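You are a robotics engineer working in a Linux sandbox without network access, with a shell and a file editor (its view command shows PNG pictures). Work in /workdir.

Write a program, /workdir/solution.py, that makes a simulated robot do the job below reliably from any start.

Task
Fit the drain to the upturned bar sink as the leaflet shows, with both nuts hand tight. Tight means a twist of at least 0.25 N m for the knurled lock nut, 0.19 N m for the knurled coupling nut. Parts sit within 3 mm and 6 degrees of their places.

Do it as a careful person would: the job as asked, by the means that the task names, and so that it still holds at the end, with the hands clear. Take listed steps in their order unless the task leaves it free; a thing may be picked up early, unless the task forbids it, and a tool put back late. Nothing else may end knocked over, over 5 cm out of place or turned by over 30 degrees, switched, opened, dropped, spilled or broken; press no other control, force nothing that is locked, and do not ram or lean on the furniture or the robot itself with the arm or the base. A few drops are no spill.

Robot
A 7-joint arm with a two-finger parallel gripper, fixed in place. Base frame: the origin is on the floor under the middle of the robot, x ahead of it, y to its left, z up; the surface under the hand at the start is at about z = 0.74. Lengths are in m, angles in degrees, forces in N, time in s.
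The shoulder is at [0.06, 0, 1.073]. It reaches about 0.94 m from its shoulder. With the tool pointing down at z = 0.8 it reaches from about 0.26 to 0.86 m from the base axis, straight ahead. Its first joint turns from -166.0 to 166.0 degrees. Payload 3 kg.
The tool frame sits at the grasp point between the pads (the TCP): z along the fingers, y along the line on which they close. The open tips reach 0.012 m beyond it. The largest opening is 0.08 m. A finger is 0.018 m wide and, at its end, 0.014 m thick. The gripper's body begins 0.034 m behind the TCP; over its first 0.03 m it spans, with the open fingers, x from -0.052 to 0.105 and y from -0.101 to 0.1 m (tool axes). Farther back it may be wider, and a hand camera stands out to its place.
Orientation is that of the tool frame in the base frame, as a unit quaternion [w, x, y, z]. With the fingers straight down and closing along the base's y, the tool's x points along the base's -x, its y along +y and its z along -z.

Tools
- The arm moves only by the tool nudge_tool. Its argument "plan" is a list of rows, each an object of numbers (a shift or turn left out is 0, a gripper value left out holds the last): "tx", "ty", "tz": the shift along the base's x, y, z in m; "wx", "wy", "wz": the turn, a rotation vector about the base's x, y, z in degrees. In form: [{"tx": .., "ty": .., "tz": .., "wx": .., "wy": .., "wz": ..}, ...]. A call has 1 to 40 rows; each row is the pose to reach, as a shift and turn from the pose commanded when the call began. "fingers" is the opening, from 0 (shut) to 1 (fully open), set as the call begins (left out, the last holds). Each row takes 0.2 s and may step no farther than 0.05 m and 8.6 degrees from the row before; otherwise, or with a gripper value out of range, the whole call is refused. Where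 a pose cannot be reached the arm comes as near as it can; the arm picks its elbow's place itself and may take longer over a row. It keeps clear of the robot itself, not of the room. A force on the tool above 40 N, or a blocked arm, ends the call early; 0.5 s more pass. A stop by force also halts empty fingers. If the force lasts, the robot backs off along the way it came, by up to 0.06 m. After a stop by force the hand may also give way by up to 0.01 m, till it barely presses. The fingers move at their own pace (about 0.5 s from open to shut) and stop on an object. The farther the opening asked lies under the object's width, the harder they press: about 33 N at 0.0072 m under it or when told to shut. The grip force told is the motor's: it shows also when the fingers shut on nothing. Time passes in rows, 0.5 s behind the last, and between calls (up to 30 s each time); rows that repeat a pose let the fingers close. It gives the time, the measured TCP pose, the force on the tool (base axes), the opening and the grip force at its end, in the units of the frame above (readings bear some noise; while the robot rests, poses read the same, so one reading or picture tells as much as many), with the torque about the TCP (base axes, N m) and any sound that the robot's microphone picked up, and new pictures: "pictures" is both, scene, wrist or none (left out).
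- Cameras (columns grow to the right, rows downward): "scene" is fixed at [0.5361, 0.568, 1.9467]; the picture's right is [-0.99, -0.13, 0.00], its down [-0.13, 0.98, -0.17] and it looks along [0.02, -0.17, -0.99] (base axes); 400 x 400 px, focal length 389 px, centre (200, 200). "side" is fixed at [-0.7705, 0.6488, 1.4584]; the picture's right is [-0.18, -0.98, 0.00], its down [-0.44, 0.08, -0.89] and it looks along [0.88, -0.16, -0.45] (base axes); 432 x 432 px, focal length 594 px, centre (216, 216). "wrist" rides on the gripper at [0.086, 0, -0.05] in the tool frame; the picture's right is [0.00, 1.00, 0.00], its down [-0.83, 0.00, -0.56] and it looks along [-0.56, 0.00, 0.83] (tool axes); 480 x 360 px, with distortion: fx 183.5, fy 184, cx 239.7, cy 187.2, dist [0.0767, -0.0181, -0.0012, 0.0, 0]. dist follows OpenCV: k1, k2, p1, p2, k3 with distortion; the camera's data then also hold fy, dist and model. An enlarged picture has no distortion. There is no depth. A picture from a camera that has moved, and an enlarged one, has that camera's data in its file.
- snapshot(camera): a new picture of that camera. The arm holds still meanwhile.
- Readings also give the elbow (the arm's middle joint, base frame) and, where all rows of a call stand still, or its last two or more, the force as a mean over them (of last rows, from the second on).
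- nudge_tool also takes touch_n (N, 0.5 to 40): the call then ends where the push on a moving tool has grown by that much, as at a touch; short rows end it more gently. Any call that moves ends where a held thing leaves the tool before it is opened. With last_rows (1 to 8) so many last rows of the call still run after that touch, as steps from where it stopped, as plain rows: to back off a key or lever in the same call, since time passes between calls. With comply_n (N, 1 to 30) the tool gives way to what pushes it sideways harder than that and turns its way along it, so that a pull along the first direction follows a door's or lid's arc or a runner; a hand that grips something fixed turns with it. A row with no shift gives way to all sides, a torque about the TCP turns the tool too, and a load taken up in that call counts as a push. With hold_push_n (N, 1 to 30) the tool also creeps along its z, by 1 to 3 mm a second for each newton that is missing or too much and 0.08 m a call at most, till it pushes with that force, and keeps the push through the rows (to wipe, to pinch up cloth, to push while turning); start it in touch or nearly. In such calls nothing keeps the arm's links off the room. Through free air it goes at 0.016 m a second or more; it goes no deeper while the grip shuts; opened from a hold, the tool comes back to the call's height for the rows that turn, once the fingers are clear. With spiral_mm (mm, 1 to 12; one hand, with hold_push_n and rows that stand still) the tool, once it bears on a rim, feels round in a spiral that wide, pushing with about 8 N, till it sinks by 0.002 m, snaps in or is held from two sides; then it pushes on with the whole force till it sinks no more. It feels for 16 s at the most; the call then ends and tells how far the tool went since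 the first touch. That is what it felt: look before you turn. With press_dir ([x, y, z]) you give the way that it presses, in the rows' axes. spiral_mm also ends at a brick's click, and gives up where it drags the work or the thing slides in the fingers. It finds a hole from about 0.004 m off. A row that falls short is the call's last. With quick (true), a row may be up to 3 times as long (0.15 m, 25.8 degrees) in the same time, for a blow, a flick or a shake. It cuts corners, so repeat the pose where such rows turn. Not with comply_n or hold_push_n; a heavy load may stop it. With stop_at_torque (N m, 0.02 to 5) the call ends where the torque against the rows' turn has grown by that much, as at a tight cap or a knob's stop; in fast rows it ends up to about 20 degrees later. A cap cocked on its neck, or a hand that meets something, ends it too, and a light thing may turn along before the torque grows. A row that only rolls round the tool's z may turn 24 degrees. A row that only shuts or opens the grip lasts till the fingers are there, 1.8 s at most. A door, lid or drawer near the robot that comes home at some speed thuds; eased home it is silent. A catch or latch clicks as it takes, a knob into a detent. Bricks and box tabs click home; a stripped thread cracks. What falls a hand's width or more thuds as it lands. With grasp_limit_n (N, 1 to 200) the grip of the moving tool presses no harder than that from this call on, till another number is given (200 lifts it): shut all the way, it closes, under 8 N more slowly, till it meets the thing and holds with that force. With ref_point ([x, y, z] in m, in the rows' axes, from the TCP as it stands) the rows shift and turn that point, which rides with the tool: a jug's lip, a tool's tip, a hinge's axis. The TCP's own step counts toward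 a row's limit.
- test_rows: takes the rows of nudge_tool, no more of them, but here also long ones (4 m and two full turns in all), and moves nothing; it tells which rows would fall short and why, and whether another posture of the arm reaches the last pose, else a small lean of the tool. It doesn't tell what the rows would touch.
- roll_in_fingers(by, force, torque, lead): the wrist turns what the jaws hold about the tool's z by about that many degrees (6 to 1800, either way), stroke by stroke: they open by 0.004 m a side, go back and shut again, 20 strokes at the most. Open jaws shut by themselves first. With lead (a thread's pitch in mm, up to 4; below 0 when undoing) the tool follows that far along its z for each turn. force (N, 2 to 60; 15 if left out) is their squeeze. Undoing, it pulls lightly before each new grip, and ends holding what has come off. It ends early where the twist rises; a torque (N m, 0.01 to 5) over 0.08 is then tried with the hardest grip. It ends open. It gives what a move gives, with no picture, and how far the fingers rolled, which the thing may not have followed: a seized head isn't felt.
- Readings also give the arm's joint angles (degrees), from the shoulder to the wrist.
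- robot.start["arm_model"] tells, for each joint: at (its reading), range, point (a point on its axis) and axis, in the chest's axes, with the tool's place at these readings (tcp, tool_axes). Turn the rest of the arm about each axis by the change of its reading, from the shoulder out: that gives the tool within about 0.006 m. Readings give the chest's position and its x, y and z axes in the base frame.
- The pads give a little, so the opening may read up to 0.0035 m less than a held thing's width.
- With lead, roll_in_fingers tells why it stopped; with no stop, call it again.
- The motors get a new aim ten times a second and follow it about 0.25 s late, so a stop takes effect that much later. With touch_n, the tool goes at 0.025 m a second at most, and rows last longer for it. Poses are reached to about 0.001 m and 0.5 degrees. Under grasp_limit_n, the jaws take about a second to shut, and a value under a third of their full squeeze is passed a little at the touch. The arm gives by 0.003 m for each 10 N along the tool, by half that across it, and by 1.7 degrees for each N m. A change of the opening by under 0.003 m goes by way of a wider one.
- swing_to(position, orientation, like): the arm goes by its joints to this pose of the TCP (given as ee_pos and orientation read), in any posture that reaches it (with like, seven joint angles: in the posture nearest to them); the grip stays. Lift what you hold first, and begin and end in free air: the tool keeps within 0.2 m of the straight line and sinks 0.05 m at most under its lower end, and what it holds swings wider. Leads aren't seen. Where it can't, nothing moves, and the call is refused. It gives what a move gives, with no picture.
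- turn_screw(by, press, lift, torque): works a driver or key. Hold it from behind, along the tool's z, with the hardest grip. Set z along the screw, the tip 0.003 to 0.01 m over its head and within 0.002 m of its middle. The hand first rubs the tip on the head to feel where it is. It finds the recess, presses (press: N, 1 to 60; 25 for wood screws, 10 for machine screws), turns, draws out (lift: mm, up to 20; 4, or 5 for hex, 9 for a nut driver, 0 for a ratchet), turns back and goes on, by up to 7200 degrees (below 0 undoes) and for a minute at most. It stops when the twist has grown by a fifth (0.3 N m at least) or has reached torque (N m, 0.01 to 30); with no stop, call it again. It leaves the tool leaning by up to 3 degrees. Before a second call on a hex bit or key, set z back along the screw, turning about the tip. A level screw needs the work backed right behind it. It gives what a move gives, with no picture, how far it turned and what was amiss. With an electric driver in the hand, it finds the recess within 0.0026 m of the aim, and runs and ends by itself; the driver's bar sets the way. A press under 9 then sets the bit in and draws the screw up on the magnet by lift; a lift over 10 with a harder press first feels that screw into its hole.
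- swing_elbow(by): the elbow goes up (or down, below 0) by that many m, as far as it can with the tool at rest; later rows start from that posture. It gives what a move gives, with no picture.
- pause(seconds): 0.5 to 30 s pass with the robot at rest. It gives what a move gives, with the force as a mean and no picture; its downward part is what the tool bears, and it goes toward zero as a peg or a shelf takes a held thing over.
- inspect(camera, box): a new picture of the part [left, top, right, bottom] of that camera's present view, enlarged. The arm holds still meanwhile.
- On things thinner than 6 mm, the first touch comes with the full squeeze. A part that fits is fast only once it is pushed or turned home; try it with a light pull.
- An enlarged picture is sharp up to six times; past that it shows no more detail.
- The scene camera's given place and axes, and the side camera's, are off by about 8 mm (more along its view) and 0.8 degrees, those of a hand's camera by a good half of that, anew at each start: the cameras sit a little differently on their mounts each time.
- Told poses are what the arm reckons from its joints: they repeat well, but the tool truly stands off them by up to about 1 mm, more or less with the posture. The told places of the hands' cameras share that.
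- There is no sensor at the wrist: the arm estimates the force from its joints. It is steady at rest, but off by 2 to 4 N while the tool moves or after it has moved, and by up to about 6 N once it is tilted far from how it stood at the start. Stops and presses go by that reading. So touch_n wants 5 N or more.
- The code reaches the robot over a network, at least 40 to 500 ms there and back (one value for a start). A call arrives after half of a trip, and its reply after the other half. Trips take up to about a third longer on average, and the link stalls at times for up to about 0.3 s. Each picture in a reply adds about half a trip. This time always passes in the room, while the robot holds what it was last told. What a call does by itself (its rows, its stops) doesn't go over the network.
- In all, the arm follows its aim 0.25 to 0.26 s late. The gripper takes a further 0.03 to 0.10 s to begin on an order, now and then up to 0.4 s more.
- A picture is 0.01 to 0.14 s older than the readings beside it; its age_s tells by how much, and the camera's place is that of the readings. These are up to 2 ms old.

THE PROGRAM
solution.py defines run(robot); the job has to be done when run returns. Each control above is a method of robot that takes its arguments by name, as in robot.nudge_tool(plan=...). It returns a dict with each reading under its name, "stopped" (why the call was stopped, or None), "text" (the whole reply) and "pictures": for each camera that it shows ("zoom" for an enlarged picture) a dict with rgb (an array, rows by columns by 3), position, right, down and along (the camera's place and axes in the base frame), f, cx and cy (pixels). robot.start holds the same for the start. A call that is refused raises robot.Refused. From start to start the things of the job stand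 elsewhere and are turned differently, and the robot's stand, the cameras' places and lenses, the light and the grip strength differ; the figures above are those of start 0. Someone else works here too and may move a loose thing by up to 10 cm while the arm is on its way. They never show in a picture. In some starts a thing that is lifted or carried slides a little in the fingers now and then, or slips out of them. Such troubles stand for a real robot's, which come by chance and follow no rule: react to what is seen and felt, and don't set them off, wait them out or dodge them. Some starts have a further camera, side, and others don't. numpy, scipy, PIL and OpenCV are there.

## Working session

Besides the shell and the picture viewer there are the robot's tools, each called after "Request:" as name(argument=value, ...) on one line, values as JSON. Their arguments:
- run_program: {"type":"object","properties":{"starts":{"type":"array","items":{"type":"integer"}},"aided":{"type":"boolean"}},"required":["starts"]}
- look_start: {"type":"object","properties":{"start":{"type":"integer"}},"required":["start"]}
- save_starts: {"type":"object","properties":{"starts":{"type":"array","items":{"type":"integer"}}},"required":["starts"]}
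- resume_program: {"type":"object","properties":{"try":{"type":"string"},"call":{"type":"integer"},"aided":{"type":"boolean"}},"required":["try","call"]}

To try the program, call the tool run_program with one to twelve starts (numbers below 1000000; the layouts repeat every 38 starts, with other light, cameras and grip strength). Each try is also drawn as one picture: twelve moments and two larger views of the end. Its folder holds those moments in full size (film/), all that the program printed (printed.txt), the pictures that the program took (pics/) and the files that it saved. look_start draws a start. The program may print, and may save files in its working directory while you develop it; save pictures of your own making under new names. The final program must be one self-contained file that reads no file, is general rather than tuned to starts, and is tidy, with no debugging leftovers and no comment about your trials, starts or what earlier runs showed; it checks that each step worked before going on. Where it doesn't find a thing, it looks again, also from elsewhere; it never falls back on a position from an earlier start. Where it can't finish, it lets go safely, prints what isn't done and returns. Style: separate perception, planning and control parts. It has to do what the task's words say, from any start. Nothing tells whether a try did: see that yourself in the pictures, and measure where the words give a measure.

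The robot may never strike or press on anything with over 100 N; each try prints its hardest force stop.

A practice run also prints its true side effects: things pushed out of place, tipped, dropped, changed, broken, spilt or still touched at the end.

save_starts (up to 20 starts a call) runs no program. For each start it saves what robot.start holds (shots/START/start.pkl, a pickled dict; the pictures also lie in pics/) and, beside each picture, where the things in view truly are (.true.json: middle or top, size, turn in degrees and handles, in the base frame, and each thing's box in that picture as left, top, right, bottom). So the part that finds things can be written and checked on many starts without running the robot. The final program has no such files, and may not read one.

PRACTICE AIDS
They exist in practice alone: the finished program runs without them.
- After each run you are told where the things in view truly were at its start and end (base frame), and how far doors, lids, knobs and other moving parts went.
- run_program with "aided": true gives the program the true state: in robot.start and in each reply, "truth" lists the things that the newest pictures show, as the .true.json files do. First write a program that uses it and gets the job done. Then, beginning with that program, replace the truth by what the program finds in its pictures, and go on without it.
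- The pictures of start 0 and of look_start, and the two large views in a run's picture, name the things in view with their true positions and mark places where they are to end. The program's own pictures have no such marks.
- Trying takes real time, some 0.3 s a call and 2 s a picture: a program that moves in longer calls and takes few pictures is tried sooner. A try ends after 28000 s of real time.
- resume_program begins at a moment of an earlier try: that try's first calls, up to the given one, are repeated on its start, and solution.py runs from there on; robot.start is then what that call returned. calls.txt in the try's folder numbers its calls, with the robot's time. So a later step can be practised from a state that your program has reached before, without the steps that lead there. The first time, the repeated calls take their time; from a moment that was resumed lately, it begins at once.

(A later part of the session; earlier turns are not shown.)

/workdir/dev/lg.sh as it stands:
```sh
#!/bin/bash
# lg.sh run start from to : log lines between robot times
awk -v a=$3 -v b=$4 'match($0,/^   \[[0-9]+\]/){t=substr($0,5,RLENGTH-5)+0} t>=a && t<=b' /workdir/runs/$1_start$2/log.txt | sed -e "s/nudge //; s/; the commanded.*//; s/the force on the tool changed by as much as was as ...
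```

```bash
cd /workdir && cat src/a_shapes.py
```

```text
"""Fits the drain to the upturned bar sink, in the order of the leaflet.

The parts of this file: shapes, perception, planning, control, and the job itself.
Lengths are in m and angles in degrees, unless a name or a comment says otherwise.
"""
import contextlib
import copy
import functools
import itertools
from dataclasses import dataclass

import cv2
import numpy as np
from scipy.optimize import least_squares
from scipy.spatial.transform import Rotation

MM = 0.001
UP = np.array([0.0, 0.0, 1.0])
TABLE_Z = 0.74


class Failure(Exception):
    """A step did not work."""


class NoWay(Failure):
    """No pose or path was found; nothing has moved."""


class Slip(Failure):
    """The part has left the fingers."""


def unit(v):
    v = np.asarray(v, float)
    return v / (np.linalg.norm(v, axis=-1, keepdims=True) + 1e-12)


def turn(rotvec):
    """The matrix of a rotation vector in degrees."""
    return Rotation.from_rotvec(np.asarray(rotvec, float), degrees=True).as_matrix()


def rotvec_of(matrix):
    return Rotation.from_matrix(matrix).as_rotvec(degrees=True)


def turn_onto(a, b):
    """The shortest turn that takes direction a to direction b."""
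    axis = np.cross(a, b)
    if np.linalg.norm(axis) < 1e-9:
        axis = np.cross(a, [1.0, 0.0, 0.0] if abs(a[0]) < 0.9 else [0.0, 1.0, 0.0])
    return turn(unit(axis) * angle_between(a, b))


def angle_between(a, b):
    return float(np.degrees(np.arccos(np.clip(unit(a) @ unit(b), -1, 1))))


def heading(yaw):
    return np.array([np.cos(np.radians(yaw)), np.sin(np.radians(yaw)), 0.0])


def azimuth(v):
    return float(np.degrees(np.arctan2(v[1], v[0])))


def wrap(angle):
    return (angle + 180.0) % 360.0 - 180.0


def flat(v):
    return np.array([v[0], v[1], 0.0])


def apart(a, b):
    """The distance between two points as seen from above."""
    return float(np.hypot(a[0] - b[0], a[1] - b[1]))


@dataclass
class Pose:
    """A frame: its origin, and its axes as the columns of a matrix."""
    p: np.ndarray
    R: np.ndarray

    @property
    def axis(self):
        return self.R[:, 2]

    def to_world(self, points):
        return np.asarray(points) @ self.R.T + self.p

    def to_local(self, points):
        return (np.asarray(points) - self.p) @ self.R

    def __matmul__(self, other):
        return Pose(self.to_world(other.p), self.R @ other.R)

    def inverse(self):
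        return Pose(-self.R.T @ self.p, self.R.T)

    def shifted(self, by):
        return Pose(self.p + by, self.R)

    def turned(self, rotation, about):
        return Pose(about + rotation @ (self.p - about), rotation @ self.R)


def outside(*beyond):
    """The distance from a solid, given how far beyond each of its faces the points lie."""
    beyond = np.array(beyond)
    return np.linalg.norm(beyond.clip(0), axis=0) + np.minimum(beyond.max(axis=0), 0)


def lattice(reach, step):
    axes = [np.arange(-round(r / step), round(r / step) + 1) * step for r in reach]
    return np.stack(np.meshgrid(*axes), axis=-1).reshape(-1, 3)


def upright(point):
    return Pose(np.array(point, float), np.eye(3))


# ======================================================================================
# Shapes
# ======================================================================================

class Lathe:
    """A round thing. Its frame sits in its middle, with z along its axis.

    section: the corners of its cross-section as (radius, height over its foot) in mm.
    rims: those corners that show as edges. walls: (radius, from, to) of long outer walls.
    tint: its colour, as the logarithms of red to green, green to blue and green to the surroundings.
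    """
    CELL = 0.25 * MM

    def __init__(self, name, tint, section, rims, walls=()):
        self.name, self.tint = name, np.array(tint)
        section = np.array(section, float) * MM
        self.radius, self.height = section.max(axis=0)
        self.bore = section[:, 0].min()
        self.section = section - [0, self.height / 2]
        self.rims = np.array(rims, float) * MM - [0, self.height / 2]
        self.walls = [np.array(w) * MM - [0, self.height / 2, self.height / 2] for w in walls]
        self.solid = np.zeros((int(self.height / self.CELL) + 2, int(self.radius / self.CELL) + 2), np.uint8)
        cv2.fillPoly(self.solid, [np.round(section / self.CELL).astype(np.int32)], 1)
        self.solid = cv2.erode(self.solid, np.ones((3, 3), np.uint8), borderValue=0)

    def outline(self, eye, step):
        """Points on the edges and their directions, for an eye in the thing's own frame."""
        points, tangents = [], []
        for r, z in self.rims:
            a = np.linspace(0, 2 * np.pi, max(12, int(2 * np.pi * r / step)), endpoint=False)
            points.append(np.c_[r * np.cos(a), r * np.sin(a), np.full(len(a), z)])
            tangents.append(np.c_[-np.sin(a), np.cos(a), 0 * a])
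        for r, low, high in self.walls:
            spread = np.degrees(np.arccos(min(1.0, r / (np.hypot(*eye[:2]) + 1e-9))))
            for side in (-spread, spread) if spread > 20 else ():
                z = np.arange(low, high, 1.6 * step)
                points.append(r * heading(azimuth(eye) + side) + z[:, None] * UP)
                tangents.append(np.tile(UP, (len(z), 1)))
        return np.vstack(points), np.vstack(tangents)

    def swatch(self, eye):
        """Points on the faces that the eye (own frame) sees, and the tint that they have."""
        middles = [a + share * (b - a) for a, b in zip(self.section, np.roll(self.section, -1, axis=0))
                   for share in (0.35, 0.65) if np.linalg.norm(b - a) > 2.5 * MM]
        points = np.array([r * heading(a) + z * UP for r, z in middles for a in range(0, 360, 15)])
        return points[~self.hides(points, eye)], self.tint

    def hides(self, points, eye):
        """Which of the points (own frame) the thing hides from the eye."""
        way = unit(eye - points)
        size = np.hypot(self.radius, self.height / 2)
        nearest = -(points * way).sum(axis=1, keepdims=True)
        along = nearest + np.arange(-size, size, 0.7 * MM)
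        q = points[:, None] + along[..., None] * way[:, None]
        row = np.round((q[..., 2] + self.height / 2) / self.CELL).astype(int)
        col = np.round(np.hypot(q[..., 0], q[..., 1]) / self.CELL).astype(int)
        inside = self.solid[row.clip(0, self.solid.shape[0] - 1), col.clip(0, self.solid.shape[1] - 1)]
        return ((inside > 0) & (along > 0.5 * MM)).any(axis=1)

    def extent(self, cosine):
        """How far it reaches from its middle in a direction that makes that cosine with its axis."""
        return float((self.section @ [np.sqrt(max(0.0, 1 - cosine ** 2)), cosine]).max())

    def depth(self, axis):
        """How far its lowest point lies under its middle when its axis points that way."""
        return self.extent(-axis[2])

    def frame(self, margin=0.0):
        """Points round the thing, that far outside it."""
        return np.array([(self.radius + margin) * heading(a) + side * (self.height + margin) / 2 * UP
                         for a in range(0, 360, 20) for side in (-1, 1)])

    def distance(self, points):
        radius = self.walls[0][0] if self.walls else self.radius
        return outside(np.hypot(points[:, 0], points[:, 1]) - radius, np.abs(points[:, 2]) - self.height / 2)


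class Tube(Lathe):
    """A chrome tube. Its wall mirrors what is round it, so it is told by its dark mouth where that shows."""
    MOUTH_TINT = np.array([0.15, 0.18, -0.9])

    def swatch(self, eye):
        end = np.sign(eye[2]) * self.height / 2 * UP
        if angle_between(eye - end, end) > 60:
            return super().swatch(eye)
        return np.array([end + share * self.bore * heading(a) for share in (0.35, 0.7) for a in range(0, 360, 30)]), self.MOUTH_TINT


class Block:
    """A box between two corners."""

    def __init__(self, low, high):
        self.low, self.high = np.minimum(low, high), np.maximum(low, high)

    def hides(self, points, eye):
        way = eye - points + 1e-12
        a, b = (self.low - points) / way, (self.high - points) / way
        enter, leave = np.minimum(a, b).max(axis=1), np.maximum(a, b).min(axis=1)
        return (enter < leave) & (leave > 0) & (enter < 1)

    def distance(self, points):
        return outside(*np.maximum(self.low - points, points - self.high).T)

    def surface(self, step):
        axes = [np.linspace(a, b, int(np.ceil((b - a) / step)) + 1) for a, b in zip(self.low, self.high)]
        grid = np.stack(np.meshgrid(*axes), axis=-1).reshape(-1, 3)
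        return grid[((grid == self.low) | (grid == self.high)).any(axis=1)]


def ring(name, tint, inner, outer, height):
    corners = [(inner, 0), (outer, 0), (outer, height), (inner, height)]
    return Lathe(name, tint, corners, corners)


GASKET = ring("rubber gasket", (0.1, 0.07, -0.75), 23.8, 29, 3.5)
FIBRE_RING = ring("fibre friction ring", (0.58, 0.13, -0.25), 23.8, 29, 1.9)
PRESSURE_RING = Lathe("pressure ring", (0.08, 0.08, 0.08),
                      [(23.8, 0), (29, 0), (29, 9), (24.8, 9), (23.8, 8)],
                      [(23.8, 0), (29, 0), (29, 9), (24.8, 9), (23.8, 8)])
LOCK_NUT = Lathe("knurled lock nut", (0.23, 0.48, -0.15),
                 [(23.6, 0), (28.5, 0), (28.5, 12.2), (28, 13), (23.6, 13)],
                 [(23.6, 0.4), (28.4, 0), (28.1, 13), (23.6, 13)])
WASHER = Lathe("flanged washer", (0.05, 0.08, 0.15),
               [(11.4, 0), (13.6, 0), (14.4, 1), (14.4, 8), (18, 8), (18, 9.8), (13.8, 9.8), (13.8, 16.5),
                (12.8, 18), (11.4, 18)],
               [(11.4, 0), (13.6, 0), (18, 8), (18, 9.6), (12.8, 18), (11.4, 18)])
TAILPIECE = Tube("chrome tailpiece", (0.14, 0.15, -0.2),
                 [(14.4, 0), (17.8, 0), (17.8, 1.5), (15.9, 1.5), (15.9, 90), (14.4, 90)],
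                 [(14.4, 0), (17.8, 0), (17.8, 1.5), (15.9, 90), (14.4, 90)], walls=[(15.9, 5, 87)])
COUPLING_NUT = Lathe("knurled coupling nut", (0.05, 0.06, 0.25),
                     [(19.5, 0), (24.2, 0), (24.2, 15), (23.7, 16), (16.65, 16), (16.65, 13), (19.5, 13)],
                     [(19.5, 0), (24.0, 0), (23.8, 16), (16.65, 16), (16.65, 13)])
HOLDER = ring("wooden holder", (0.17, 0.24, 0.12), 15.5, 25, 6)
RAILS_HEIGHT = 8 * MM
RAILS = Block([-14 * MM, -38 * MM, 0], [14 * MM, 38 * MM, RAILS_HEIGHT])
THIN_RINGS = (GASKET, FIBRE_RING)
WIDE_RINGS = (GASKET, FIBRE_RING, PRESSURE_RING, LOCK_NUT)
PARTS = (GASKET, FIBRE_RING, PRESSURE_RING, LOCK_NUT, WASHER, TAILPIECE, COUPLING_NUT)
PITCH = 2.2 * MM


def top_side(part, pose):
    """The direction in which the part's top lies. The wide rings are the same from both sides."""
    return -pose.axis if part in WIDE_RINGS and pose.axis[2] < 0 else pose.axis


def tilt(part, pose):
    return angle_between(top_side(part, pose), UP)


def has_toppled(part, pose):
    return tilt(part, pose) > 40


def lies_on_its_side(part, pose):
    return 40 < tilt(part, pose) < 140


class Handling:
    """How a part is held and where it goes, in mm and N.

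    width: what the fingers close on. toe: the height of the fingertips over the part's foot.
    entry: the top of what it has to pass; seat: where its foot comes to rest; both over the spud's mouth.
    """

    def __init__(self, force, width, toe, entry, seat):
        self.force = force
        self.width, self.toe, self.entry, self.seat = np.array([width, toe, entry, seat]) * MM


HANDLING = {GASKET: Handling(15, 5.2, -4.5, 0, -48),
            FIBRE_RING: Handling(8, 58, -4.5, 0, -44.5),
            PRESSURE_RING: Handling(25, 58, 1.5, 0, -42.6),
            LOCK_NUT: Handling(25, 57, 2.5, 0, -27),
            WASHER: Handling(15, 27.6, 11.5, 0, -8),
            TAILPIECE: Handling(25, 31.8, 56, 10, 1.9),
            COUPLING_NUT: Handling(20, 48.4, 3, 92, 0)}
TIGHT_SEAT = {LOCK_NUT: -33.6 * MM, COUPLING_NUT: -8 * MM}
TIGHT_TWIST = {LOCK_NUT: 0.25, COUPLING_NUT: 0.19}
LONGEST_STROKE = {LOCK_NUT: 145, COUPLING_NUT: 70}
TRIAL_STROKE = 40


class Sink:
    """The upturned sink. Its frame sits in the mouth of the spud; the label lies toward -y."""
    name = "bar sink"
    SPUD_HEIGHT = 48 * MM
    SHOULDER = -24 * MM
    HEIGHT = 158 * MM
    BOARD_THICKNESS = 9 * MM
    SPUD = Lathe("spud", (0.1, 0.1, 0), [(15, 0), (22.7, 0), (22.7, 21.5), (18, 26), (18, 34), (18.7, 35), (18.7, 46.5),
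                          (17.6, 48), (16, 48), (15, 47)], [(15, 47)])
    SPUD_MIDDLE = np.array([0, 0, -SPUD_HEIGHT / 2])
    BOWL = Block(np.array([-100, -100, -158]) * MM, np.array([100, 100, -50]) * MM)
    PATCHES = np.array([(42, 82, -55, 55, -47.4), (-82, -42, -55, 55, -47.4), (-35, 35, -75, -55, -47.7)]) * MM

    def frame(self, half):
        """Points round the spud and the bottom, out to half on each side."""
        return np.array([(x, y, -self.SPUD_HEIGHT) for x in (-half, half) for y in (-half, half)] + [(0, 0, 0.02)])

    def outline(self, eye, step):
        points, tangents = self.SPUD.outline(eye - self.SPUD_MIDDLE, step / 3)
        points, tangents = [points + self.SPUD_MIDDLE], [tangents]
        for left, right, near, far, z in self.PATCHES:
            corners = np.array([(left, near, z), (right, near, z), (right, far, z), (left, far, z)])
            for a, b in zip(corners, np.roll(corners, -1, axis=0)):
                length = np.linalg.norm(b - a)
                along = np.arange(2 * MM, length - MM, 1.5 * step)
                points.append(a + along[:, None] * unit(b - a))
                tangents.append(np.tile(unit(b - a), (len(along), 1)))
        return np.vstack(points), np.vstack(tangents)

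    def hides(self, points, eye):
        return self.SPUD.hides(points - self.SPUD_MIDDLE, eye - self.SPUD_MIDDLE) | self.BOWL.hides(points, eye)


SINK = Sink()
TIP = 12 * MM
FULL_GAP = 0.08


def finger_blocks(gap):
    """The two fingers in the tool frame."""
    blocks = []
    for side in (-1, 1):
        for x, inner, outer, low, high in ((9.5, -1.5, 14, -11, 12), (10.5, 5, 21, -22, -11), (11, 10, 27, -36, -22)):
            blocks.append(Block([-x * MM, side * (gap / 2 + inner * MM), low * MM],
                                [x * MM, side * (gap / 2 + outer * MM), high * MM]))
    return blocks


PALM = Block(np.array([-20, -102, -100]) * MM, np.array([20, 102, -34]) * MM)
BODY_BLOCKS = (PALM,
               Block(np.array([-53, -30, -100]) * MM, np.array([-28, 30, -58]) * MM),
               Block(np.array([68, -16, -80]) * MM, np.array([106, 16, -38]) * MM),
               Block(np.array([20, -7, -102]) * MM, np.array([75, 7, -65]) * MM),
               Block(np.array([-46, -46, -260]) * MM, np.array([46, 46, -100]) * MM))
```

```bash
cd /workdir && cat src/b_percept.py src/d_control.py
```

```text
# ======================================================================================
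# Perception
# ======================================================================================

LEAST_SCORE, FAIR_SCORE, SURE_SCORE = 0.25, 0.38, 0.55


class View:
    """One picture with its camera, and the edges in it.

    mount: how the camera truly stands off its told place, in its own axes.
    screens: (shape, pose) pairs of things that may stand in the way.
    """

    def __init__(self, picture, mount=None, screens=()):
        self.rgb = np.ascontiguousarray(picture["rgb"])
        u, _, vt = np.linalg.svd(np.array([picture["right"], picture["down"], picture["along"]], float).T)
        self.told = Pose(np.array(picture["position"], float), u @ vt)
        self.camera = self.told if mount is None else self.told @ mount
        self.focal = np.array([picture["f"], picture.get("fy", picture["f"])], float)
        self.centre = np.array([picture["cx"], picture["cy"]], float) - 0.5
        self.dist = np.array(picture.get("dist", np.zeros(5)), float)
        self.size = np.array(self.rgb.shape[1::-1])
        self.screens = list(screens)
        self.tone = cv2.GaussianBlur(np.sqrt(self.rgb.astype(np.float32) + 12) * 20, (0, 0), 0.8)
        self._edges, self._fields = None, {}

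    def seen_from(self, camera, screens):
        """The same lens at another place, to tell what it would show."""
        view = copy.copy(self)
        view.camera, view.screens = camera, list(screens)
        return view

    def project(self, points, camera=None):
        q = (camera or self.camera).to_local(points)
        xy = q[..., :2] / np.maximum(q[..., 2:], 1e-3)
        if self.dist.any():
            k1, k2, p1, p2, _ = self.dist
            x, y = xy[..., 0], xy[..., 1]
            r2 = np.minimum(x * x + y * y, 3.5)
            gain = 1 + k1 * r2 + k2 * r2 * r2
            xy = np.stack([x * gain + 2 * p1 * x * y + p2 * (r2 + 2 * x * x),
                           y * gain + 2 * p2 * x * y + p1 * (r2 + 2 * y * y)], axis=-1)
        return xy * self.focal + self.centre

    def scale(self, point):
        """Pixels to the metre at that point."""
        return self.focal[0] / max(self.camera.to_local(point)[2], 0.02)

    def shows(self, points, margin=3):
        """Which points are in the picture with nothing known before them."""
        xy = self.project(points)
        seen = ((xy > margin) & (xy < self.size - 1 - margin)).all(axis=-1)
        for shape, pose in self.screens:
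            seen &= ~shape.hides(pose.to_local(points), pose.to_local(self.camera.p))
        return seen

    def holds(self, part, pose):
        """Whether most of the part is in view."""
        return self.shows(pose.to_world(part.frame())).mean() > 0.7

    def edges(self):
        if self._edges is None:
            self._edges = find_edges(self.tone)
        return self._edges

    def field(self, blur):
        if blur not in self._fields:
            self._fields[blur] = spread_edges(self.edges()[0], blur)
        return self._fields[blur]


def sample(image, xy):
    """The image's values at the pixels xy, an array of any shape."""
    points = np.asarray(xy, np.float32).reshape(-1, 2)
    padded = np.resize(points, (max(1, -(-len(points) // 1024)), 1024, 2))
    values = cv2.remap(image, padded, None, cv2.INTER_LINEAR, borderMode=cv2.BORDER_CONSTANT)
    return values.reshape((-1,) + image.shape[2:])[:len(points)].reshape(np.shape(xy)[:-1] + image.shape[2:])


def find_edges(tone):
    """Thin colour edges as (cos, sin) of twice their normal's angle, and the level of the grain."""
    gx = cv2.Sobel(tone, cv2.CV_32F, 1, 0, scale=1 / 8)
    gy = cv2.Sobel(tone, cv2.CV_32F, 0, 1, scale=1 / 8)
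    double = np.dstack([(gx * gx - gy * gy).sum(axis=2), 2 * (gx * gy).sum(axis=2)])
    power = np.linalg.norm(double, axis=2)
    strength = np.sqrt(power)
    grain = max(float(np.percentile(strength[strength > 0], 40)), 0.6) if strength.any() else 1.0
    angle = np.arctan2(double[..., 1], double[..., 0]) / 2
    across = np.dstack([np.cos(angle), np.sin(angle)])
    grid = np.dstack(np.meshgrid(*(np.arange(n, dtype=np.float32) for n in tone.shape[1::-1])))
    ridge = (strength >= sample(strength, grid + across)) & (strength > sample(strength, grid - across))
    weight = ridge * power / (power + (3.5 * grain) ** 2) * np.abs(across).max(axis=2).clip(0.75, 1)
    return (double / (power[..., None] + 1e-9) * weight[..., None]).astype(np.float32), grain


def spread_edges(edges, blur):
    """Edges blurred so that one clear line still reads about 1 along its middle."""
    field = cv2.GaussianBlur(edges, (0, 0), blur) * np.float32(blur * np.sqrt(2 * np.pi))
    return field / np.maximum(1, np.linalg.norm(field, axis=2, keepdims=True))


def visible_outline(view, shape, pose, step):
    """The edge points that the view should show (shape's frame), their pixels and their normals."""
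    eye = pose.to_local(view.camera.p)
    points, tangents = shape.outline(eye, step)
    keep = view.shows(pose.to_world(points))
    keep[keep] = ~shape.hides(points[keep], eye)
    points, tangents = points[keep], tangents[keep]
    xy = view.project(pose.to_world(points))
    along = view.project(pose.to_world(points + 0.2 * MM * tangents)) - xy
    keep = np.linalg.norm(along, axis=1) > 0.25 * 0.2 * MM * view.scale(pose.p)
    return points[keep], xy[keep], unit(along[keep]) @ np.array([[0, 1], [-1, 0]])


def agreement(views, shape, pose, shifts, tolerance, step=2.5 * MM, crosswise=False):
    """How well the pictures' edges bear the shape out (0 to 1) at each shift from the pose.

    crosswise: only those edges count that run across the main direction, which no straight lines can mimic.
    """
    total, count = np.zeros(len(shifts)), 0
    for view in views:
        points, _, normals = visible_outline(view, shape, pose, step)
        wanted = np.c_[normals[:, 0] ** 2 - normals[:, 1] ** 2, 2 * normals[:, 0] * normals[:, 1]]
        if crosswise:
            across = wanted @ unit(wanted.sum(axis=0)) < 0.3
            points, wanted = points[across], wanted[across]
        if len(points) == 0:
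            continue
        field = view.field(max(0.8, round(tolerance * view.scale(pose.p) * 2) / 2))
        xy = view.project(pose.to_world(points)[None] + shifts[:, None])
        total += (sample(field, xy) * wanted).sum(axis=(1, 2))
        count += len(points)
    return total / max(count, 25)


def search(views, shape, poses, reach):
    """The best of the poses, each shifted by up to reach along the base's axes; the first is favoured."""
    step = max(0.8 * MM, max(reach) / 8, 0.8 / max(v.scale(poses[0].p) for v in views))
    best = (-1.0, poses[0])
    for pose in poses:
        shifts = lattice(reach, step)
        scores = agreement(views, shape, pose, shifts, 0.5 * step, 4 * MM) * (1.08 if pose is poses[0] else 1)
        if scores.max() > best[0]:
            best = (float(scores.max()), pose.shifted(shifts[scores.argmax()]))
    pose = best[1]
    shifts = lattice(np.minimum(reach, 1.4 * step), step / 3)
    scores = agreement(views, shape, pose, shifts, 0.2 * step)
    return pose.shifted(shifts[scores.argmax()])


def match_edges(view, shape, pose, window, step=1.5 * MM):
    """Pairs the shape's outline with edges within window pixels: points, pixels found, normals."""
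    points, xy, normals = visible_outline(view, shape, pose, step)
    offsets = np.arange(-window - 1.5, window + 1.6, 0.5)
    line = xy[:, None] + offsets[:, None] * normals[:, None]
    side = normals[:, None, ::-1] * [1, -1]
    profile = (sample(view.tone, line + side) + sample(view.tone, line) + sample(view.tone, line - side)) / 3
    slope = np.linalg.norm(profile[:, 2:] - profile[:, :-2], axis=2)
    before, here, after = slope[:, :-2], slope[:, 1:-1], slope[:, 2:]
    offsets = offsets[2:-2]
    peak = (here > before) & (here >= after) & (here > 2.5 * view.edges()[1])
    merit = peak * np.sqrt(here) * np.exp(-(offsets / window) ** 2)
    rows, best = np.arange(len(points)), merit.argmax(axis=1)
    a, b, c = before[rows, best], here[rows, best], after[rows, best]
    keep = merit[rows, best] > 0
    found = xy + (offsets[best] + 0.25 * (a - c) / np.minimum(a - 2 * b + c, -1e-6))[:, None] * normals
    return points[keep], found[keep], normals[keep]


def edge_gaps(view, pose, match, camera=None):
    points, found, normals = match
    return ((view.project(pose.to_world(points), camera) - found) * normals).sum(axis=1)


def refine(views, shape, pose, give, windows=(3, 2, 1.5)):
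    """Fits the pose to the edges. give: the play of its shift (mm) and turn (degrees) in its own axes."""
    give = np.array(give, float)

    def moved(x):
        return pose @ Pose(x[:3] * give[:3] * MM, turn(x[3:] * give[3:]))

    x = np.zeros(6)
    for window in windows:
        matches = [match_edges(view, shape, moved(x), window) for view in views]
        x = least_squares(lambda y: np.concatenate([edge_gaps(v, moved(y), m) for v, m in zip(views, matches)] + [y]),
                          x, loss="soft_l1", f_scale=0.5, max_nfev=15).x
    return moved(x)


def fit_score(view, shape, pose, crosswise=False):
    return float(agreement([view], shape, pose, np.zeros((1, 3)), 0.3 * MM, 1.5 * MM, crosswise)[0])


def likeness(view, shape, pose):
    """How well the colour at that place suits the part (0 to 1). A lying tube mirrors all and has none of its own."""
    if shape is TAILPIECE and has_toppled(shape, pose):
        return 1.0
    points, wanted = shape.swatch(pose.to_local(view.camera.p))
    points = pose.to_world(points)
    points = points[view.shows(points)]
    if len(points) < 5:
        return 0.0
    red, green, blue = np.log(sample(view.rgb, view.project(points)) + 8.0).mean(axis=0)
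    tint = np.array([red - green, green - blue, green - np.log(np.median(view.rgb[::4, ::4]) + 8)])
    unlike = np.linalg.norm((tint - wanted) / [0.09, 0.12, 0.25])
    return float(np.exp(-0.5 * max(0.0, unlike - 1.3) ** 2))


@dataclass
class Sighting:
    shape: object
    pose: Pose
    fit: float
    colour: float = 1.0

    @property
    def score(self):
        return self.fit * (0.3 + 0.7 * self.colour)


def leaning(pose, angles, directions=8):
    """The pose, and the same tipped by each of the angles in several directions."""
    return [pose] + [pose @ Pose(np.zeros(3), turn(angle * heading(360 * k / directions)))
                     for angle in angles for k in range(directions)]


def examine(view, part, poses, reach):
    """Fits a part to the picture, beginning from the best of the poses. From afar, its height and tilt stay."""
    pose = search([view], part, poses, reach)
    give = (4, 4, 4, 8, 8, 0) if view.scale(pose.p) * MM > 2.2 else (4, 4, 0.3, 0.5, 0.5, 0)
    pose = refine([view], part, pose, give, (4, 2.5, 1.5))
    return Sighting(part, pose, fit_score(view, part, pose), likeness(view, part, pose))


def examine_both_ways(view, part, poses, reach):
    """The same for a part that may lie the other way round."""
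    seen = examine(view, part, poses, reach)
    if part in WIDE_RINGS:
        return seen
    other = examine(view, part, [seen.pose @ Pose(np.zeros(3), turn([180, 0, 0]))], [3 * MM] * 3)
    return max(seen, other, key=lambda sighting: sighting.fit)


def spot_part(view, part, floor, tile, ground):
    """Where a part may stand near the floor, a list of points with tile between them, on the ground's height."""
    peaks = []
    for point in floor:
        pose = upright(point + part.height / 2 * UP)
        step = max(2 * MM, 1.6 / view.scale(pose.p))
        shifts = lattice((0.6 * tile, 0.6 * tile, 0), step)
        scores = agreement([view], part, pose, shifts, 0.6 * step, 5 * MM)
        peaks.append((scores.max(), pose.shifted(shifts[scores.argmax()])))
    peaks = [(score * (0.3 + 0.7 * likeness(view, part, pose)), pose) for score, pose in peaks
             if score > 0.12 and view.holds(part, pose)]
    return [examine(view, part, rests(view, part, pose, ground), (8 * MM, 8 * MM, 0)) for pose in best_few(peaks, 3)]


def best_few(peaks, count):
    """The best poses of the (score, pose) pairs, without those that are much the same as a better one."""
    kept = []
    for score, pose in sorted(peaks, key=lambda peak: -peak[0]):
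        if score > 0.1 and len(kept) < count and not any(alike(pose, other) for other in kept):
            kept.append(pose)
    return kept


def rests(view, part, pose, ground):
    """How a part that shows at the pose may truly rest: on the ground there, tipped over an edge, or on rails."""
    sight = (view.camera.p - pose.p) / (view.camera.p - pose.p)[2]
    pose = pose.shifted((ground(pose.p) + part.depth(pose.axis) - pose.p[2]) * sight)
    poses = [pose] + [pose.shifted(RAILS_HEIGHT * sight)] * (part in THIN_RINGS)
    heights = ground(pose.to_world(part.frame(5 * MM)))
    if np.ptp(heights) > 5 * MM and part is not TAILPIECE:
        poses += leaning(pose.shifted((heights.max() - ground(pose.p)) * sight), [15])
    return poses


def stances(part):
    """Turns that point the part's axis in all directions."""
    step = 10 if part is TAILPIECE else 15
    return [turn(tip * heading(yaw)) for tip in range(0, 91 if part in WIDE_RINGS else 181, step)
            for yaw in np.linspace(0, 360, max(1, round(360 / step * np.sin(np.radians(tip)))), endpoint=False)]


def study(views, part, place):
    """Fits a part that may lie in any way to pictures from two sides. place: a point of the ground near it."""
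    reach = max(0.036, 0.6 * part.height)
    shifts, peaks = lattice((reach, reach, 0), 3 * MM), []
    for stance in stances(part):
        pose = Pose(place + part.depth(stance[:, 2]) * UP, stance)
        scores = agreement(views, part, pose, shifts, 2 * MM, 5 * MM)
        peaks.append((scores.max(), pose.shifted(shifts[scores.argmax()])))
    sightings = [Sighting(part, upright(place), 0.0)]
    for pose in best_few(peaks, 8):
        pose = search(views, part, leaning(pose, [5], 6), (8 * MM, 8 * MM, 12 * MM))
        pose = refine(views, part, pose, (4, 4, 4, 8, 8, 0), (6, 4, 2.5, 1.5))
        fit = min(max(fit_score(view, part, pose, crosswise=True) for view in views),
                  *(fit_score(view, part, pose) for view in views))
        sightings.append(Sighting(part, pose, fit, max(likeness(view, part, pose) for view in views)))
    return max(sightings, key=lambda sighting: sighting.score)


def novelties(before, now, was, points):
    """Where a view has edges that an earlier one lacks, as (amount, point) pairs.

    points: a square grid on the ground. was: where these lay when the earlier picture was taken.
    """
    slopes, shown = [], True
    for view, grid in ((before, was), (now, points)):
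        slopes.append(np.linalg.norm(np.gradient(sample(view.tone, view.project(grid)), axis=(0, 1)), axis=(0, 3)))
        shown &= view.shows(grid.reshape(-1, 3)).reshape(grid.shape[:2])
    fresh = (slopes[1] - 1.3 * cv2.dilate(slopes[0], np.ones((5, 5)))) / (3 * now.edges()[1]) - 0.5
    amount = cv2.GaussianBlur(fresh.clip(0, 1) * shown, (0, 0), 15)
    peaks = (amount == cv2.dilate(amount, np.ones((41, 41)))) & (amount > 0.025)
    return list(zip(amount[peaks], points[peaks]))


def alike(a, b):
    return np.linalg.norm(a.p - b.p) < 15 * MM and angle_between(a.axis, b.axis) < 25


def clash(a, b):
    """Whether two sightings cannot both be true."""
    return a.shape is b.shape or apart(a.pose.p, b.pose.p) < 0.6 * (a.shape.radius + b.shape.radius)


def spot_sink(view, places, tile):
    """Finds the sink by the pads on its bottom, near one of the places (of the spud's mouth)."""
    step = 7 * MM
    shifts = lattice((tile / 2, tile / 2, 0), step)
    peaks = []
    for place in places:
        for yaw in np.arange(0, 180, 7.5):
            pose = Pose(place, turn(yaw * UP))
            scores = agreement([view], SINK, pose, shifts, 0.5 * step, 7 * MM)
            peaks.append((scores.max(), pose.shifted(shifts[scores.argmax()])))
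    sightings = []
    for _, pose in sorted(peaks, key=lambda peak: -peak[0])[:4]:
        for half in (0, 180):
            sightings.append(examine_sink(view, [pose.turned(turn((half + a) * UP), pose.p) for a in (-3, 0, 3)], 8 * MM))
    return max(sightings, key=lambda s: s.score)


def examine_sink(view, poses, reach):
    pose = search([view], SINK, poses, (reach, reach, 0))
    pose = refine([view], SINK, pose, (3, 3, 1.5, 0, 0, 2))
    return Sighting(SINK, pose, fit_score(view, SINK, pose))


def calibrate(views, sink):
    """Fits the hand camera's mount and the sink's pose to pictures taken from several sides.

    Returns the mount, the sink's pose and the median misfit in pixels.
    """
    seen = []
    for view in views:
        pose = search([view], SINK, [sink.turned(turn(a * UP), sink.p) for a in (-2, 0, 2)], [14 * MM] * 3)
        seen.append(refine([view], SINK, pose, (5, 5, 5, 1.5, 1.5, 2), (5, 3, 2)))

    def unpack(x):
        return Pose(x[:3] * MM, turn(x[3:6])), Pose(sink.p + x[6:9] * MM, turn(x[9] * UP) @ sink.R)

    def gaps(x):
        mount, pose = unpack(x)
        return np.concatenate([edge_gaps(v, pose, m, v.told @ mount) for v, m in zip(views, matches)]
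                              + [x[:3] / 10, x[3:6]])

    x = np.zeros(10)
    for window in (2, 3, 2):
        matches = [match_edges(view, SINK, pose, window) for view, pose in zip(views, seen)]
        x = least_squares(gaps, x, loss="soft_l1", f_scale=0.5).x
        mount, pose = unpack(x)
        seen = [pose] * len(views)
        for view in views:
            view.camera = view.told @ mount
    return mount, pose, float(np.median(np.abs(gaps(x))))


# ======================================================================================
# Control
# ======================================================================================

class Arm:
    """Moves the hand and keeps the last readings."""
    ROW_TIME = 0.2
    MOST_ROWS = 36

    def __init__(self, robot):
        self.robot = robot
        self.kinematics = Kinematics(robot.start)
        self.read(robot.start)
        self.aim = self.pose

    def read(self, reply):
        w, x, y, z = reply["orientation"]
        self.pose = Pose(np.array(reply["ee_pos"], float), Rotation.from_quat([x, y, z, w]).as_matrix())
        self.joints = np.array(reply["joint angles"], float)
        self.gap, self.twist = reply["finger_gap"], reply["moment"][2]
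        self.stopped, self.text = reply["stopped"], reply.get("text", "")

    def call(self, tool, **arguments):
        try:
            self.read(getattr(self.robot, tool)(**arguments))
        except self.robot.Refused as refusal:
            raise Failure(f"the robot refused: {refusal}") from None
        if "left the tool" in self.text:
            self.aim = self.pose
            raise Slip("it slipped out of the fingers")

    def nudge(self, poses, **options):
        """Runs one row to each pose. Returns whether the last was reached."""
        names = ("tx", "ty", "tz", "wx", "wy", "wz")
        rows = [np.r_[pose.p - self.aim.p, rotvec_of(pose.R @ self.aim.R.T)] for pose in poses]
        self.call("nudge_tool", plan=[dict(zip(names, map(float, row))) for row in rows], **options)
        reached = not self.stopped and "out of reach" not in self.text
        self.aim = poses[-1] if reached else self.pose
        return reached

    def follow(self, waypoints, speed=0.2, spin=40.0, rest=0, **options):
        """Goes through the poses in straight lines. Returns whether nothing stopped it."""
        path, last = [], self.aim
        for goal in waypoints:
            shift, rotvec = goal.p - last.p, rotvec_of(goal.R @ last.R.T)
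            count = int(np.ceil(max(np.linalg.norm(shift) / speed, np.linalg.norm(rotvec) / spin, 1e-6) / self.ROW_TIME))
            path += [Pose(last.p + shift * k / count, turn(rotvec * k / count) @ last.R) for k in range(1, count + 1)]
            last = goal
        while path:
            rows = []
            while path and len(rows) < self.MOST_ROWS and np.linalg.norm(rotvec_of(path[0].R @ self.aim.R.T)) < 150:
                rows.append(path.pop(0))
            if not self.nudge(rows + rows[-1:] * (0 if path else rest), **options):
                return False
        return True

    def shift(self, by, speed=0.05, rest=0, **options):
        return self.follow([self.aim.shifted(by)], speed, rest=rest, **options)

    def resync(self, share=1.0):
        """In free air: takes the measured pose for the commanded one."""
        self.aim = Pose(self.aim.p + share * (self.pose.p - self.aim.p),
                        turn(share * rotvec_of(self.pose.R @ self.aim.R.T)) @ self.aim.R)

    def make_up_miss(self):
        """In free air: goes the rest of the way, where a stop has left the commanded pose in doubt."""
        goal = self.aim
        if np.linalg.norm(goal.p - self.pose.p) > 1.6 * MM or np.linalg.norm(rotvec_of(goal.R @ self.pose.R.T)) > 1.2:
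            self.hold_still(2)
            self.resync()
            self.follow([goal], 0.05, rest=2)

    def settle(self, pose, within=0.3 * MM):
        """Goes exactly to a pose close by. The arm ignores tiny steps, so each try comes in from above."""
        for _ in range(3):
            self.follow([pose.shifted(2 * MM * UP), pose], 0.05, rest=1)
            miss = apart(self.pose.p, pose.p)
            self.resync(0.6)
            if miss < within:
                break

    def raise_elbow(self):
        """In free air: brings back an elbow that has wandered sideways."""
        if abs(self.joints[2]) > 22:
            self.call("swing_elbow", by=0.2)
            self.resync()

    def hold_still(self, rows=3, **options):
        return self.nudge([self.aim] * rows, **options)

    def mean_twist(self, count):
        """The torque about the upright, as the mean of that many readings at rest."""
        readings = []
        for _ in range(count):
            self.hold_still(1)
            readings.append(self.twist)
        return float(np.mean(readings))

    def open(self, gap=FULL_GAP):
        self.hold_still(3, fingers=float(np.clip(gap / FULL_GAP, 0, 1)))

    def grip(self, force):
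        self.hold_still(8, fingers=0.0, grasp_limit_n=float(force))


class Eye:
    """The cameras."""

    def __init__(self, robot, arm):
        self.robot, self.arm = robot, arm
        self.lens = View(self.picture("wrist"))
        self.told_on_tool = arm.pose.inverse() @ self.lens.told
        self.mount = upright(np.zeros(3))

    def picture(self, camera):
        return self.robot.snapshot(camera=camera)["pictures"][camera]

    def hand_screens(self, hand):
        return [(block, hand) for block in finger_blocks(self.arm.gap) + [PALM]]

    def preview(self, hand, screens=()):
        """The hand camera as it would stand with the hand at that pose."""
        return self.lens.seen_from(hand @ self.told_on_tool @ self.mount, self.hand_screens(hand) + list(screens))

    def overviews(self):
        """Whole pictures of the fixed camera and of the hand's."""
        return View(self.picture("scene")), View(self.picture("wrist"), self.mount, self.hand_screens(self.arm.pose))

    def close_up(self, points, screens=()):
        """An enlarged picture of the hand camera round the points."""
        xy = self.preview(self.arm.pose).project(np.array(points)).clip(0, self.lens.size)
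        middle, half = (xy.max(axis=0) + xy.min(axis=0)) / 2, (xy.max(axis=0) - xy.min(axis=0)) / 2
        half = self.lens.size / 2 * np.clip((half / (self.lens.size / 2)).max(), 1 / 6, 1)
        middle = np.clip(middle, half, self.lens.size - half)
        box = [int(v) for v in np.r_[middle - half, middle + half]]
        picture = self.robot.inspect(camera="wrist", box=box)["pictures"]["zoom"]
        return View(picture, self.mount, self.hand_screens(self.arm.pose) + list(screens))
```

```bash
cd /workdir && bash dev/lg.sh 038 81 266 315 200; ls runs/038_start81/ | tr '\n' ' ' | cut -c1-2000; cat dev/t12.py
```

```text
   [266] n3 {fingers: 1.0} p[427.9 528.4 942.9] F[ 2.   0.6 -0.3] Mz0.2 g80.0/0.1
  #40 check_sink 0.2s scale 3.0: bar sink fit 0.67 col 1.00 p[427.8 527.6 907.9] tilt 0.0
  #41 look_at_seat 0.1s scale 5.3: pressure ring fit 0.79 col 0.74 p[427.8 527.7 869.6] tilt 0.0
  #42 look_at_seat 0.6s scale 3.1: pressure ring fit 0.73 col 0.73 p[427.8 527.3 869.7] tilt 2.9
>>> The pressure ring is in its place.
   [271] n12  p[361.7 737.2 931.3] F[-1.5 -0.7 -0.4] Mz0.1 g80.0/0.0
  spot 0.5s sc 1.2 lock nut 0.67/0.8 [376.  813.3 755.9] T16
  spot 1.7s sc 1.1 n holder 0.46/0.7 [375.8 822.2 747.2] T16; n holder 0.46/0.7 [375.8 822.2 747.2] T16
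  #43 confirm 1.9s scale 4.0: knurled lock nut fit 0.68 col 0.82 p[375.9 814.1 755. ] tilt 15.8
  scan 13.7s SCAN lock nut 0.59
  grasp 0.8s polar [876.   68.7 765.8 163.9  -3.   30.4] open 71 body 17
   [281] n22  p[384.3 822.6 864.9] F[-0.6 -1.  -0.2] Mz0.15 g80.0/0.1
   [286] n17 {touch_n: 10} p[384.3 822.7 797.6] F[-0.2 -0.6  0.4] Mz0.15 g80.0/0.0
  #44 confirm 0.5s scale 3.4: knurled lock nut fit 0.04 col 0.13 p[385.1 821.6 747.1] tilt 14.4
>>> The knurled lock nut: it is not where it seemed to be.
   [288] n3 {fingers: 1.0} p[384.3 822.7 797.5] F[ 0.1 -1.3  0.2] Mz0.2 g80.0/0.1
   [291] n7 {touch_n: 20} p[384.1 822.7 836.8] F[0.4 0.1 0.8] Mz0.15 g80.0/0.1
   [296] n22  p[ 255.   680.5 1050.5] F[ 0.2 -1.8 -0.3] Mz-0.01 g80.0/0.1
  spot 0.7s sc 0.8 lock nut 0.35/1.0 [438.  824.6 747.4] T1
  spot 1.8s sc 0.8 n holder 0.36/0.9 [434.  826.3 743.9] T2
  #45 confirm 0.5s scale 3.1: wooden holder fit 0.26 col 0.53 p[438.2 824.7 742.1] tilt 1.6
  #46 confirm 0.8s scale 3.1: knurled lock nut fit 0.70 col 0.90 p[441.  831.8 746.6] tilt 0.7
  scan 13.0s SCAN lock nut 0.65
   [306] n13  p[392.7 724.8 931.2] F[-0.8 -0.8 -0.9] Mz0.15 g80.0/0.1
  spot 1.6s sc 1.3 lock nut 0.72/0.8 [440.5 831.5 747.4] T0
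  spot 1.0s sc 1.3 d washer 0.25/1.0 [437.2 828.2 750.1] T3
  spot 0.5s sc 1.3 n holder 0.46/0.7 [443.6 838.3 742. ] T2; n holder 0.37/0.7 [437.9 824.4 744. ] T1
  #47 confirm 0.5s scale 3.5: knurled lock nut fit 0.70 col 0.90 p[440.5 831.6 747.3] tilt 0.5
  scan 9.1s SCAN lock nut 0.65
>>> The knurled lock nut: there is no way to take it or to shove it to a better place.
   [311] n3 {fingers: 1.0} p[392.6 724.8 931.3] F[-0.9 -1.1 -2. ] Mz0.14 g80.0/0.1
   [313] n3  p[391.6 724.3 931.4] F[ 0.  -1.1 -1.7] Mz0.05 g80.0/0.0
  spot 0.8s sc 1.3 lock nut 0.71/0.8 [440.6 831.6 747.4] T0
  spot 0.5s sc 1.3 n holder 0.48/0.7 [443.7 838.5 742.1] T2; n holder 0.36/0.7 [438.3 824.5 744. ] T1
  #48 confirm 1.1s scale 3.5: knurled lock nut fit 0.70 col 0.82 p[440.6 831.8 747.4] tilt 0.5
  scan 8.0s SCAN lock nut 0.61
>>> The knurled lock nut: there is no way to take it or to shove it to a better place.
calls.txt d001_genexpr.jpg d002_genexpr.jpg d003_find_sink.jpg d004_confirm.jpg d005_confirm.jpg d006_confirm.jpg d007_confirm.jpg d008_confirm.jpg d009_confirm.jpg d010_confirm.jpg d011_confirm.jpg d012_confirm.jpg d013_confirm.jpg d014_check_hold.jpg d015_check_sink.jpg d016_check_hold.jpg d017_check_sink.jpg d018_check_sink.jpg d019_look_at_seat.jpg d020_look_at_seat.jpg d021_check_sink.jpg d022_look_at_seat.jpg d023_look_at_seat.jpg d024_check_sink.jpg d025_look_at_seat.jpg d026_look_at_seat.jpg d027_confirm.jpg d028_confirm.jpg d029_confirm.jpg d030_confirm.jpg d031_check_hold.jpg d032_check_sink.jpg d033_check_sink.jpg d034_look_at_seat.jpg d035_confirm.jpg d036_confirm.jpg d037_confirm.jpg d038_check_hold.jpg d039_check_sink.jpg d040_check_sink.jpg d041_look_at_seat.jpg d042_look_at_seat.jpg d043_confirm.jpg d044_confirm.jpg d045_confirm.jpg d046_confirm.jpg d047_confirm.jpg d048_confirm.jpg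 d049_confirm.jpg d050_confirm.jpg d051_confirm.jpg d052_confirm.jpg d053_confirm.jpg d054_confirm.jpg d055_confirm.jpg d056_confirm.jpg d057_confirm.jpg d058_confirm.jpg d059_confirm.jpg d060_confirm.jpg d061_confirm.jpg film film.png log.txt pics printed.txt solution.py 
from lib import *
import time
from multiprocessing import Pool
np.set_printoptions(precision=0)
def one(a):
    s,k=a; rng=np.random.default_rng(s*100+k)
    st=start_of(s); T=truth_of(s); K=Kinematics(st); sc=Scene(sink_of(s)); P=Planner(K,sc)
    part=PARTS[k]
    for p in PARTS[k+1:]:
        if p.name in T: sc.note(Sighting(p,upright(T[p.name]['centre']),1.0))
    for p in PARTS[:k]: sc.note_fitted(p,sc.on_axis(p,TIGHT_SEAT.get(p,HANDLING[p].seat)))
    start=Pose(sc.sink.p+0.15*UP,hand_axes(P.bearing(sc.sink.p))); out=[]
    tips={GASKET:[0],FIBRE_RING:[0],PRESSURE_RING:[0,90],LOCK_NUT:[0,90],WASHER:[0,180,66,114],TAILPIECE:[91]*4,COUPLING_NUT:[0,180,90]}[part]
    for tip in tips:
      for where in ('top','board'):
        if where=='top' and tip==90: continue
        R=turn(tip*heading(rng.uniform(0,360)))
        for _ in range(200):
            q=rng.uniform(-1,1,2)*([.085,.085] if where=='top' else [.3,.22]); p=sc.bench.to_world([*q,0]); p[2]=sc.ground(p)+part.depth(R[:,2])
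            pose=Pose(p,R); f=pose.to_world(part.frame())
            if sc.room(f+0.003*UP)>0.002 and np.hypot(*q)>0.03+part.radius and (where=='top')==(p[2]>0.84): break
        sc.loose[part]=Sighting(part,pose,1); o=f"{s:2d} {part.name[-10:]:10s} {tip:3d} {where:5s} {q*1000} r{apart(p,P.shoulder):.2f} a{wrap(azimuth(pose.axis)+45):.0f} "
        try:
            g=P.grasp(start,part,pose); pol=P.polar(g.pose); o+=f"spin {pol[3]:.0f} lean {-pol[5]:.0f} b{P.clearance([g.pose],BODY_POINTS)*1000:.0f}"
            try: P.route(start,g.hover,hand_points(0.08))
            except NoWay: o+=' NOROUTE'
            del sc.loose[part]; held=g.pose.inverse()@pose
            try:
                if has_toppled(part,pose):
                    h=P.setting_up(g.hover,part,held,g.width); o+=f" -> tilt {tilt(part,h@held):.0f}"
                    P.route(g.hover,h.shifted(0.02*UP),np.vstack([hand_points(g.width),held.to_world(part.frame())]))
                else:
                    ax=P.placing(g.hover,part,held,g.width)
                    P.route(g.hover,P.presenting(part,held,ax,sc.on_axis(part,HANDLING[part].entry+(0.045 if part is COUPLING_NUT else .011)).p),np.vstack([hand_points(g.width),held.to_world(part.frame())]))
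            except NoWay as e: o+=' THEN '+str(e)
        except NoWay:
            o+='NOWAY'
            for _ in range(3):
                t=time.time()
                try: w=P.shoving(part,pose); d=unit(w[-1].p-w[1].p)*0.06; o+=f' shove {d@sc.bench.R*1000} {time.time()-t:.0f}s'
                except NoWay: o+=' NOR SHOVE'; break
                pose.p+=d; pose.p[2]=sc.ground(pose.p)+part.depth(pose.axis)
                try: P.grasp(start,part,pose); o+=' ok'; break
                except NoWay: pass
        sc.loose.pop(part,None); out.append(o)
    return out
if __name__=='__main__':
  S=[int(x) for x in sys.argv[1].split(',')]; Ks=[int(x) for x in sys.argv[2].split(',')] if len(sys.argv)>2 else range(7)
  with Pool(2) as pool:
    for o in pool.imap(one,[(s,k) for k in Ks for s in S]): print('\n'.join(o),flush=True)
```

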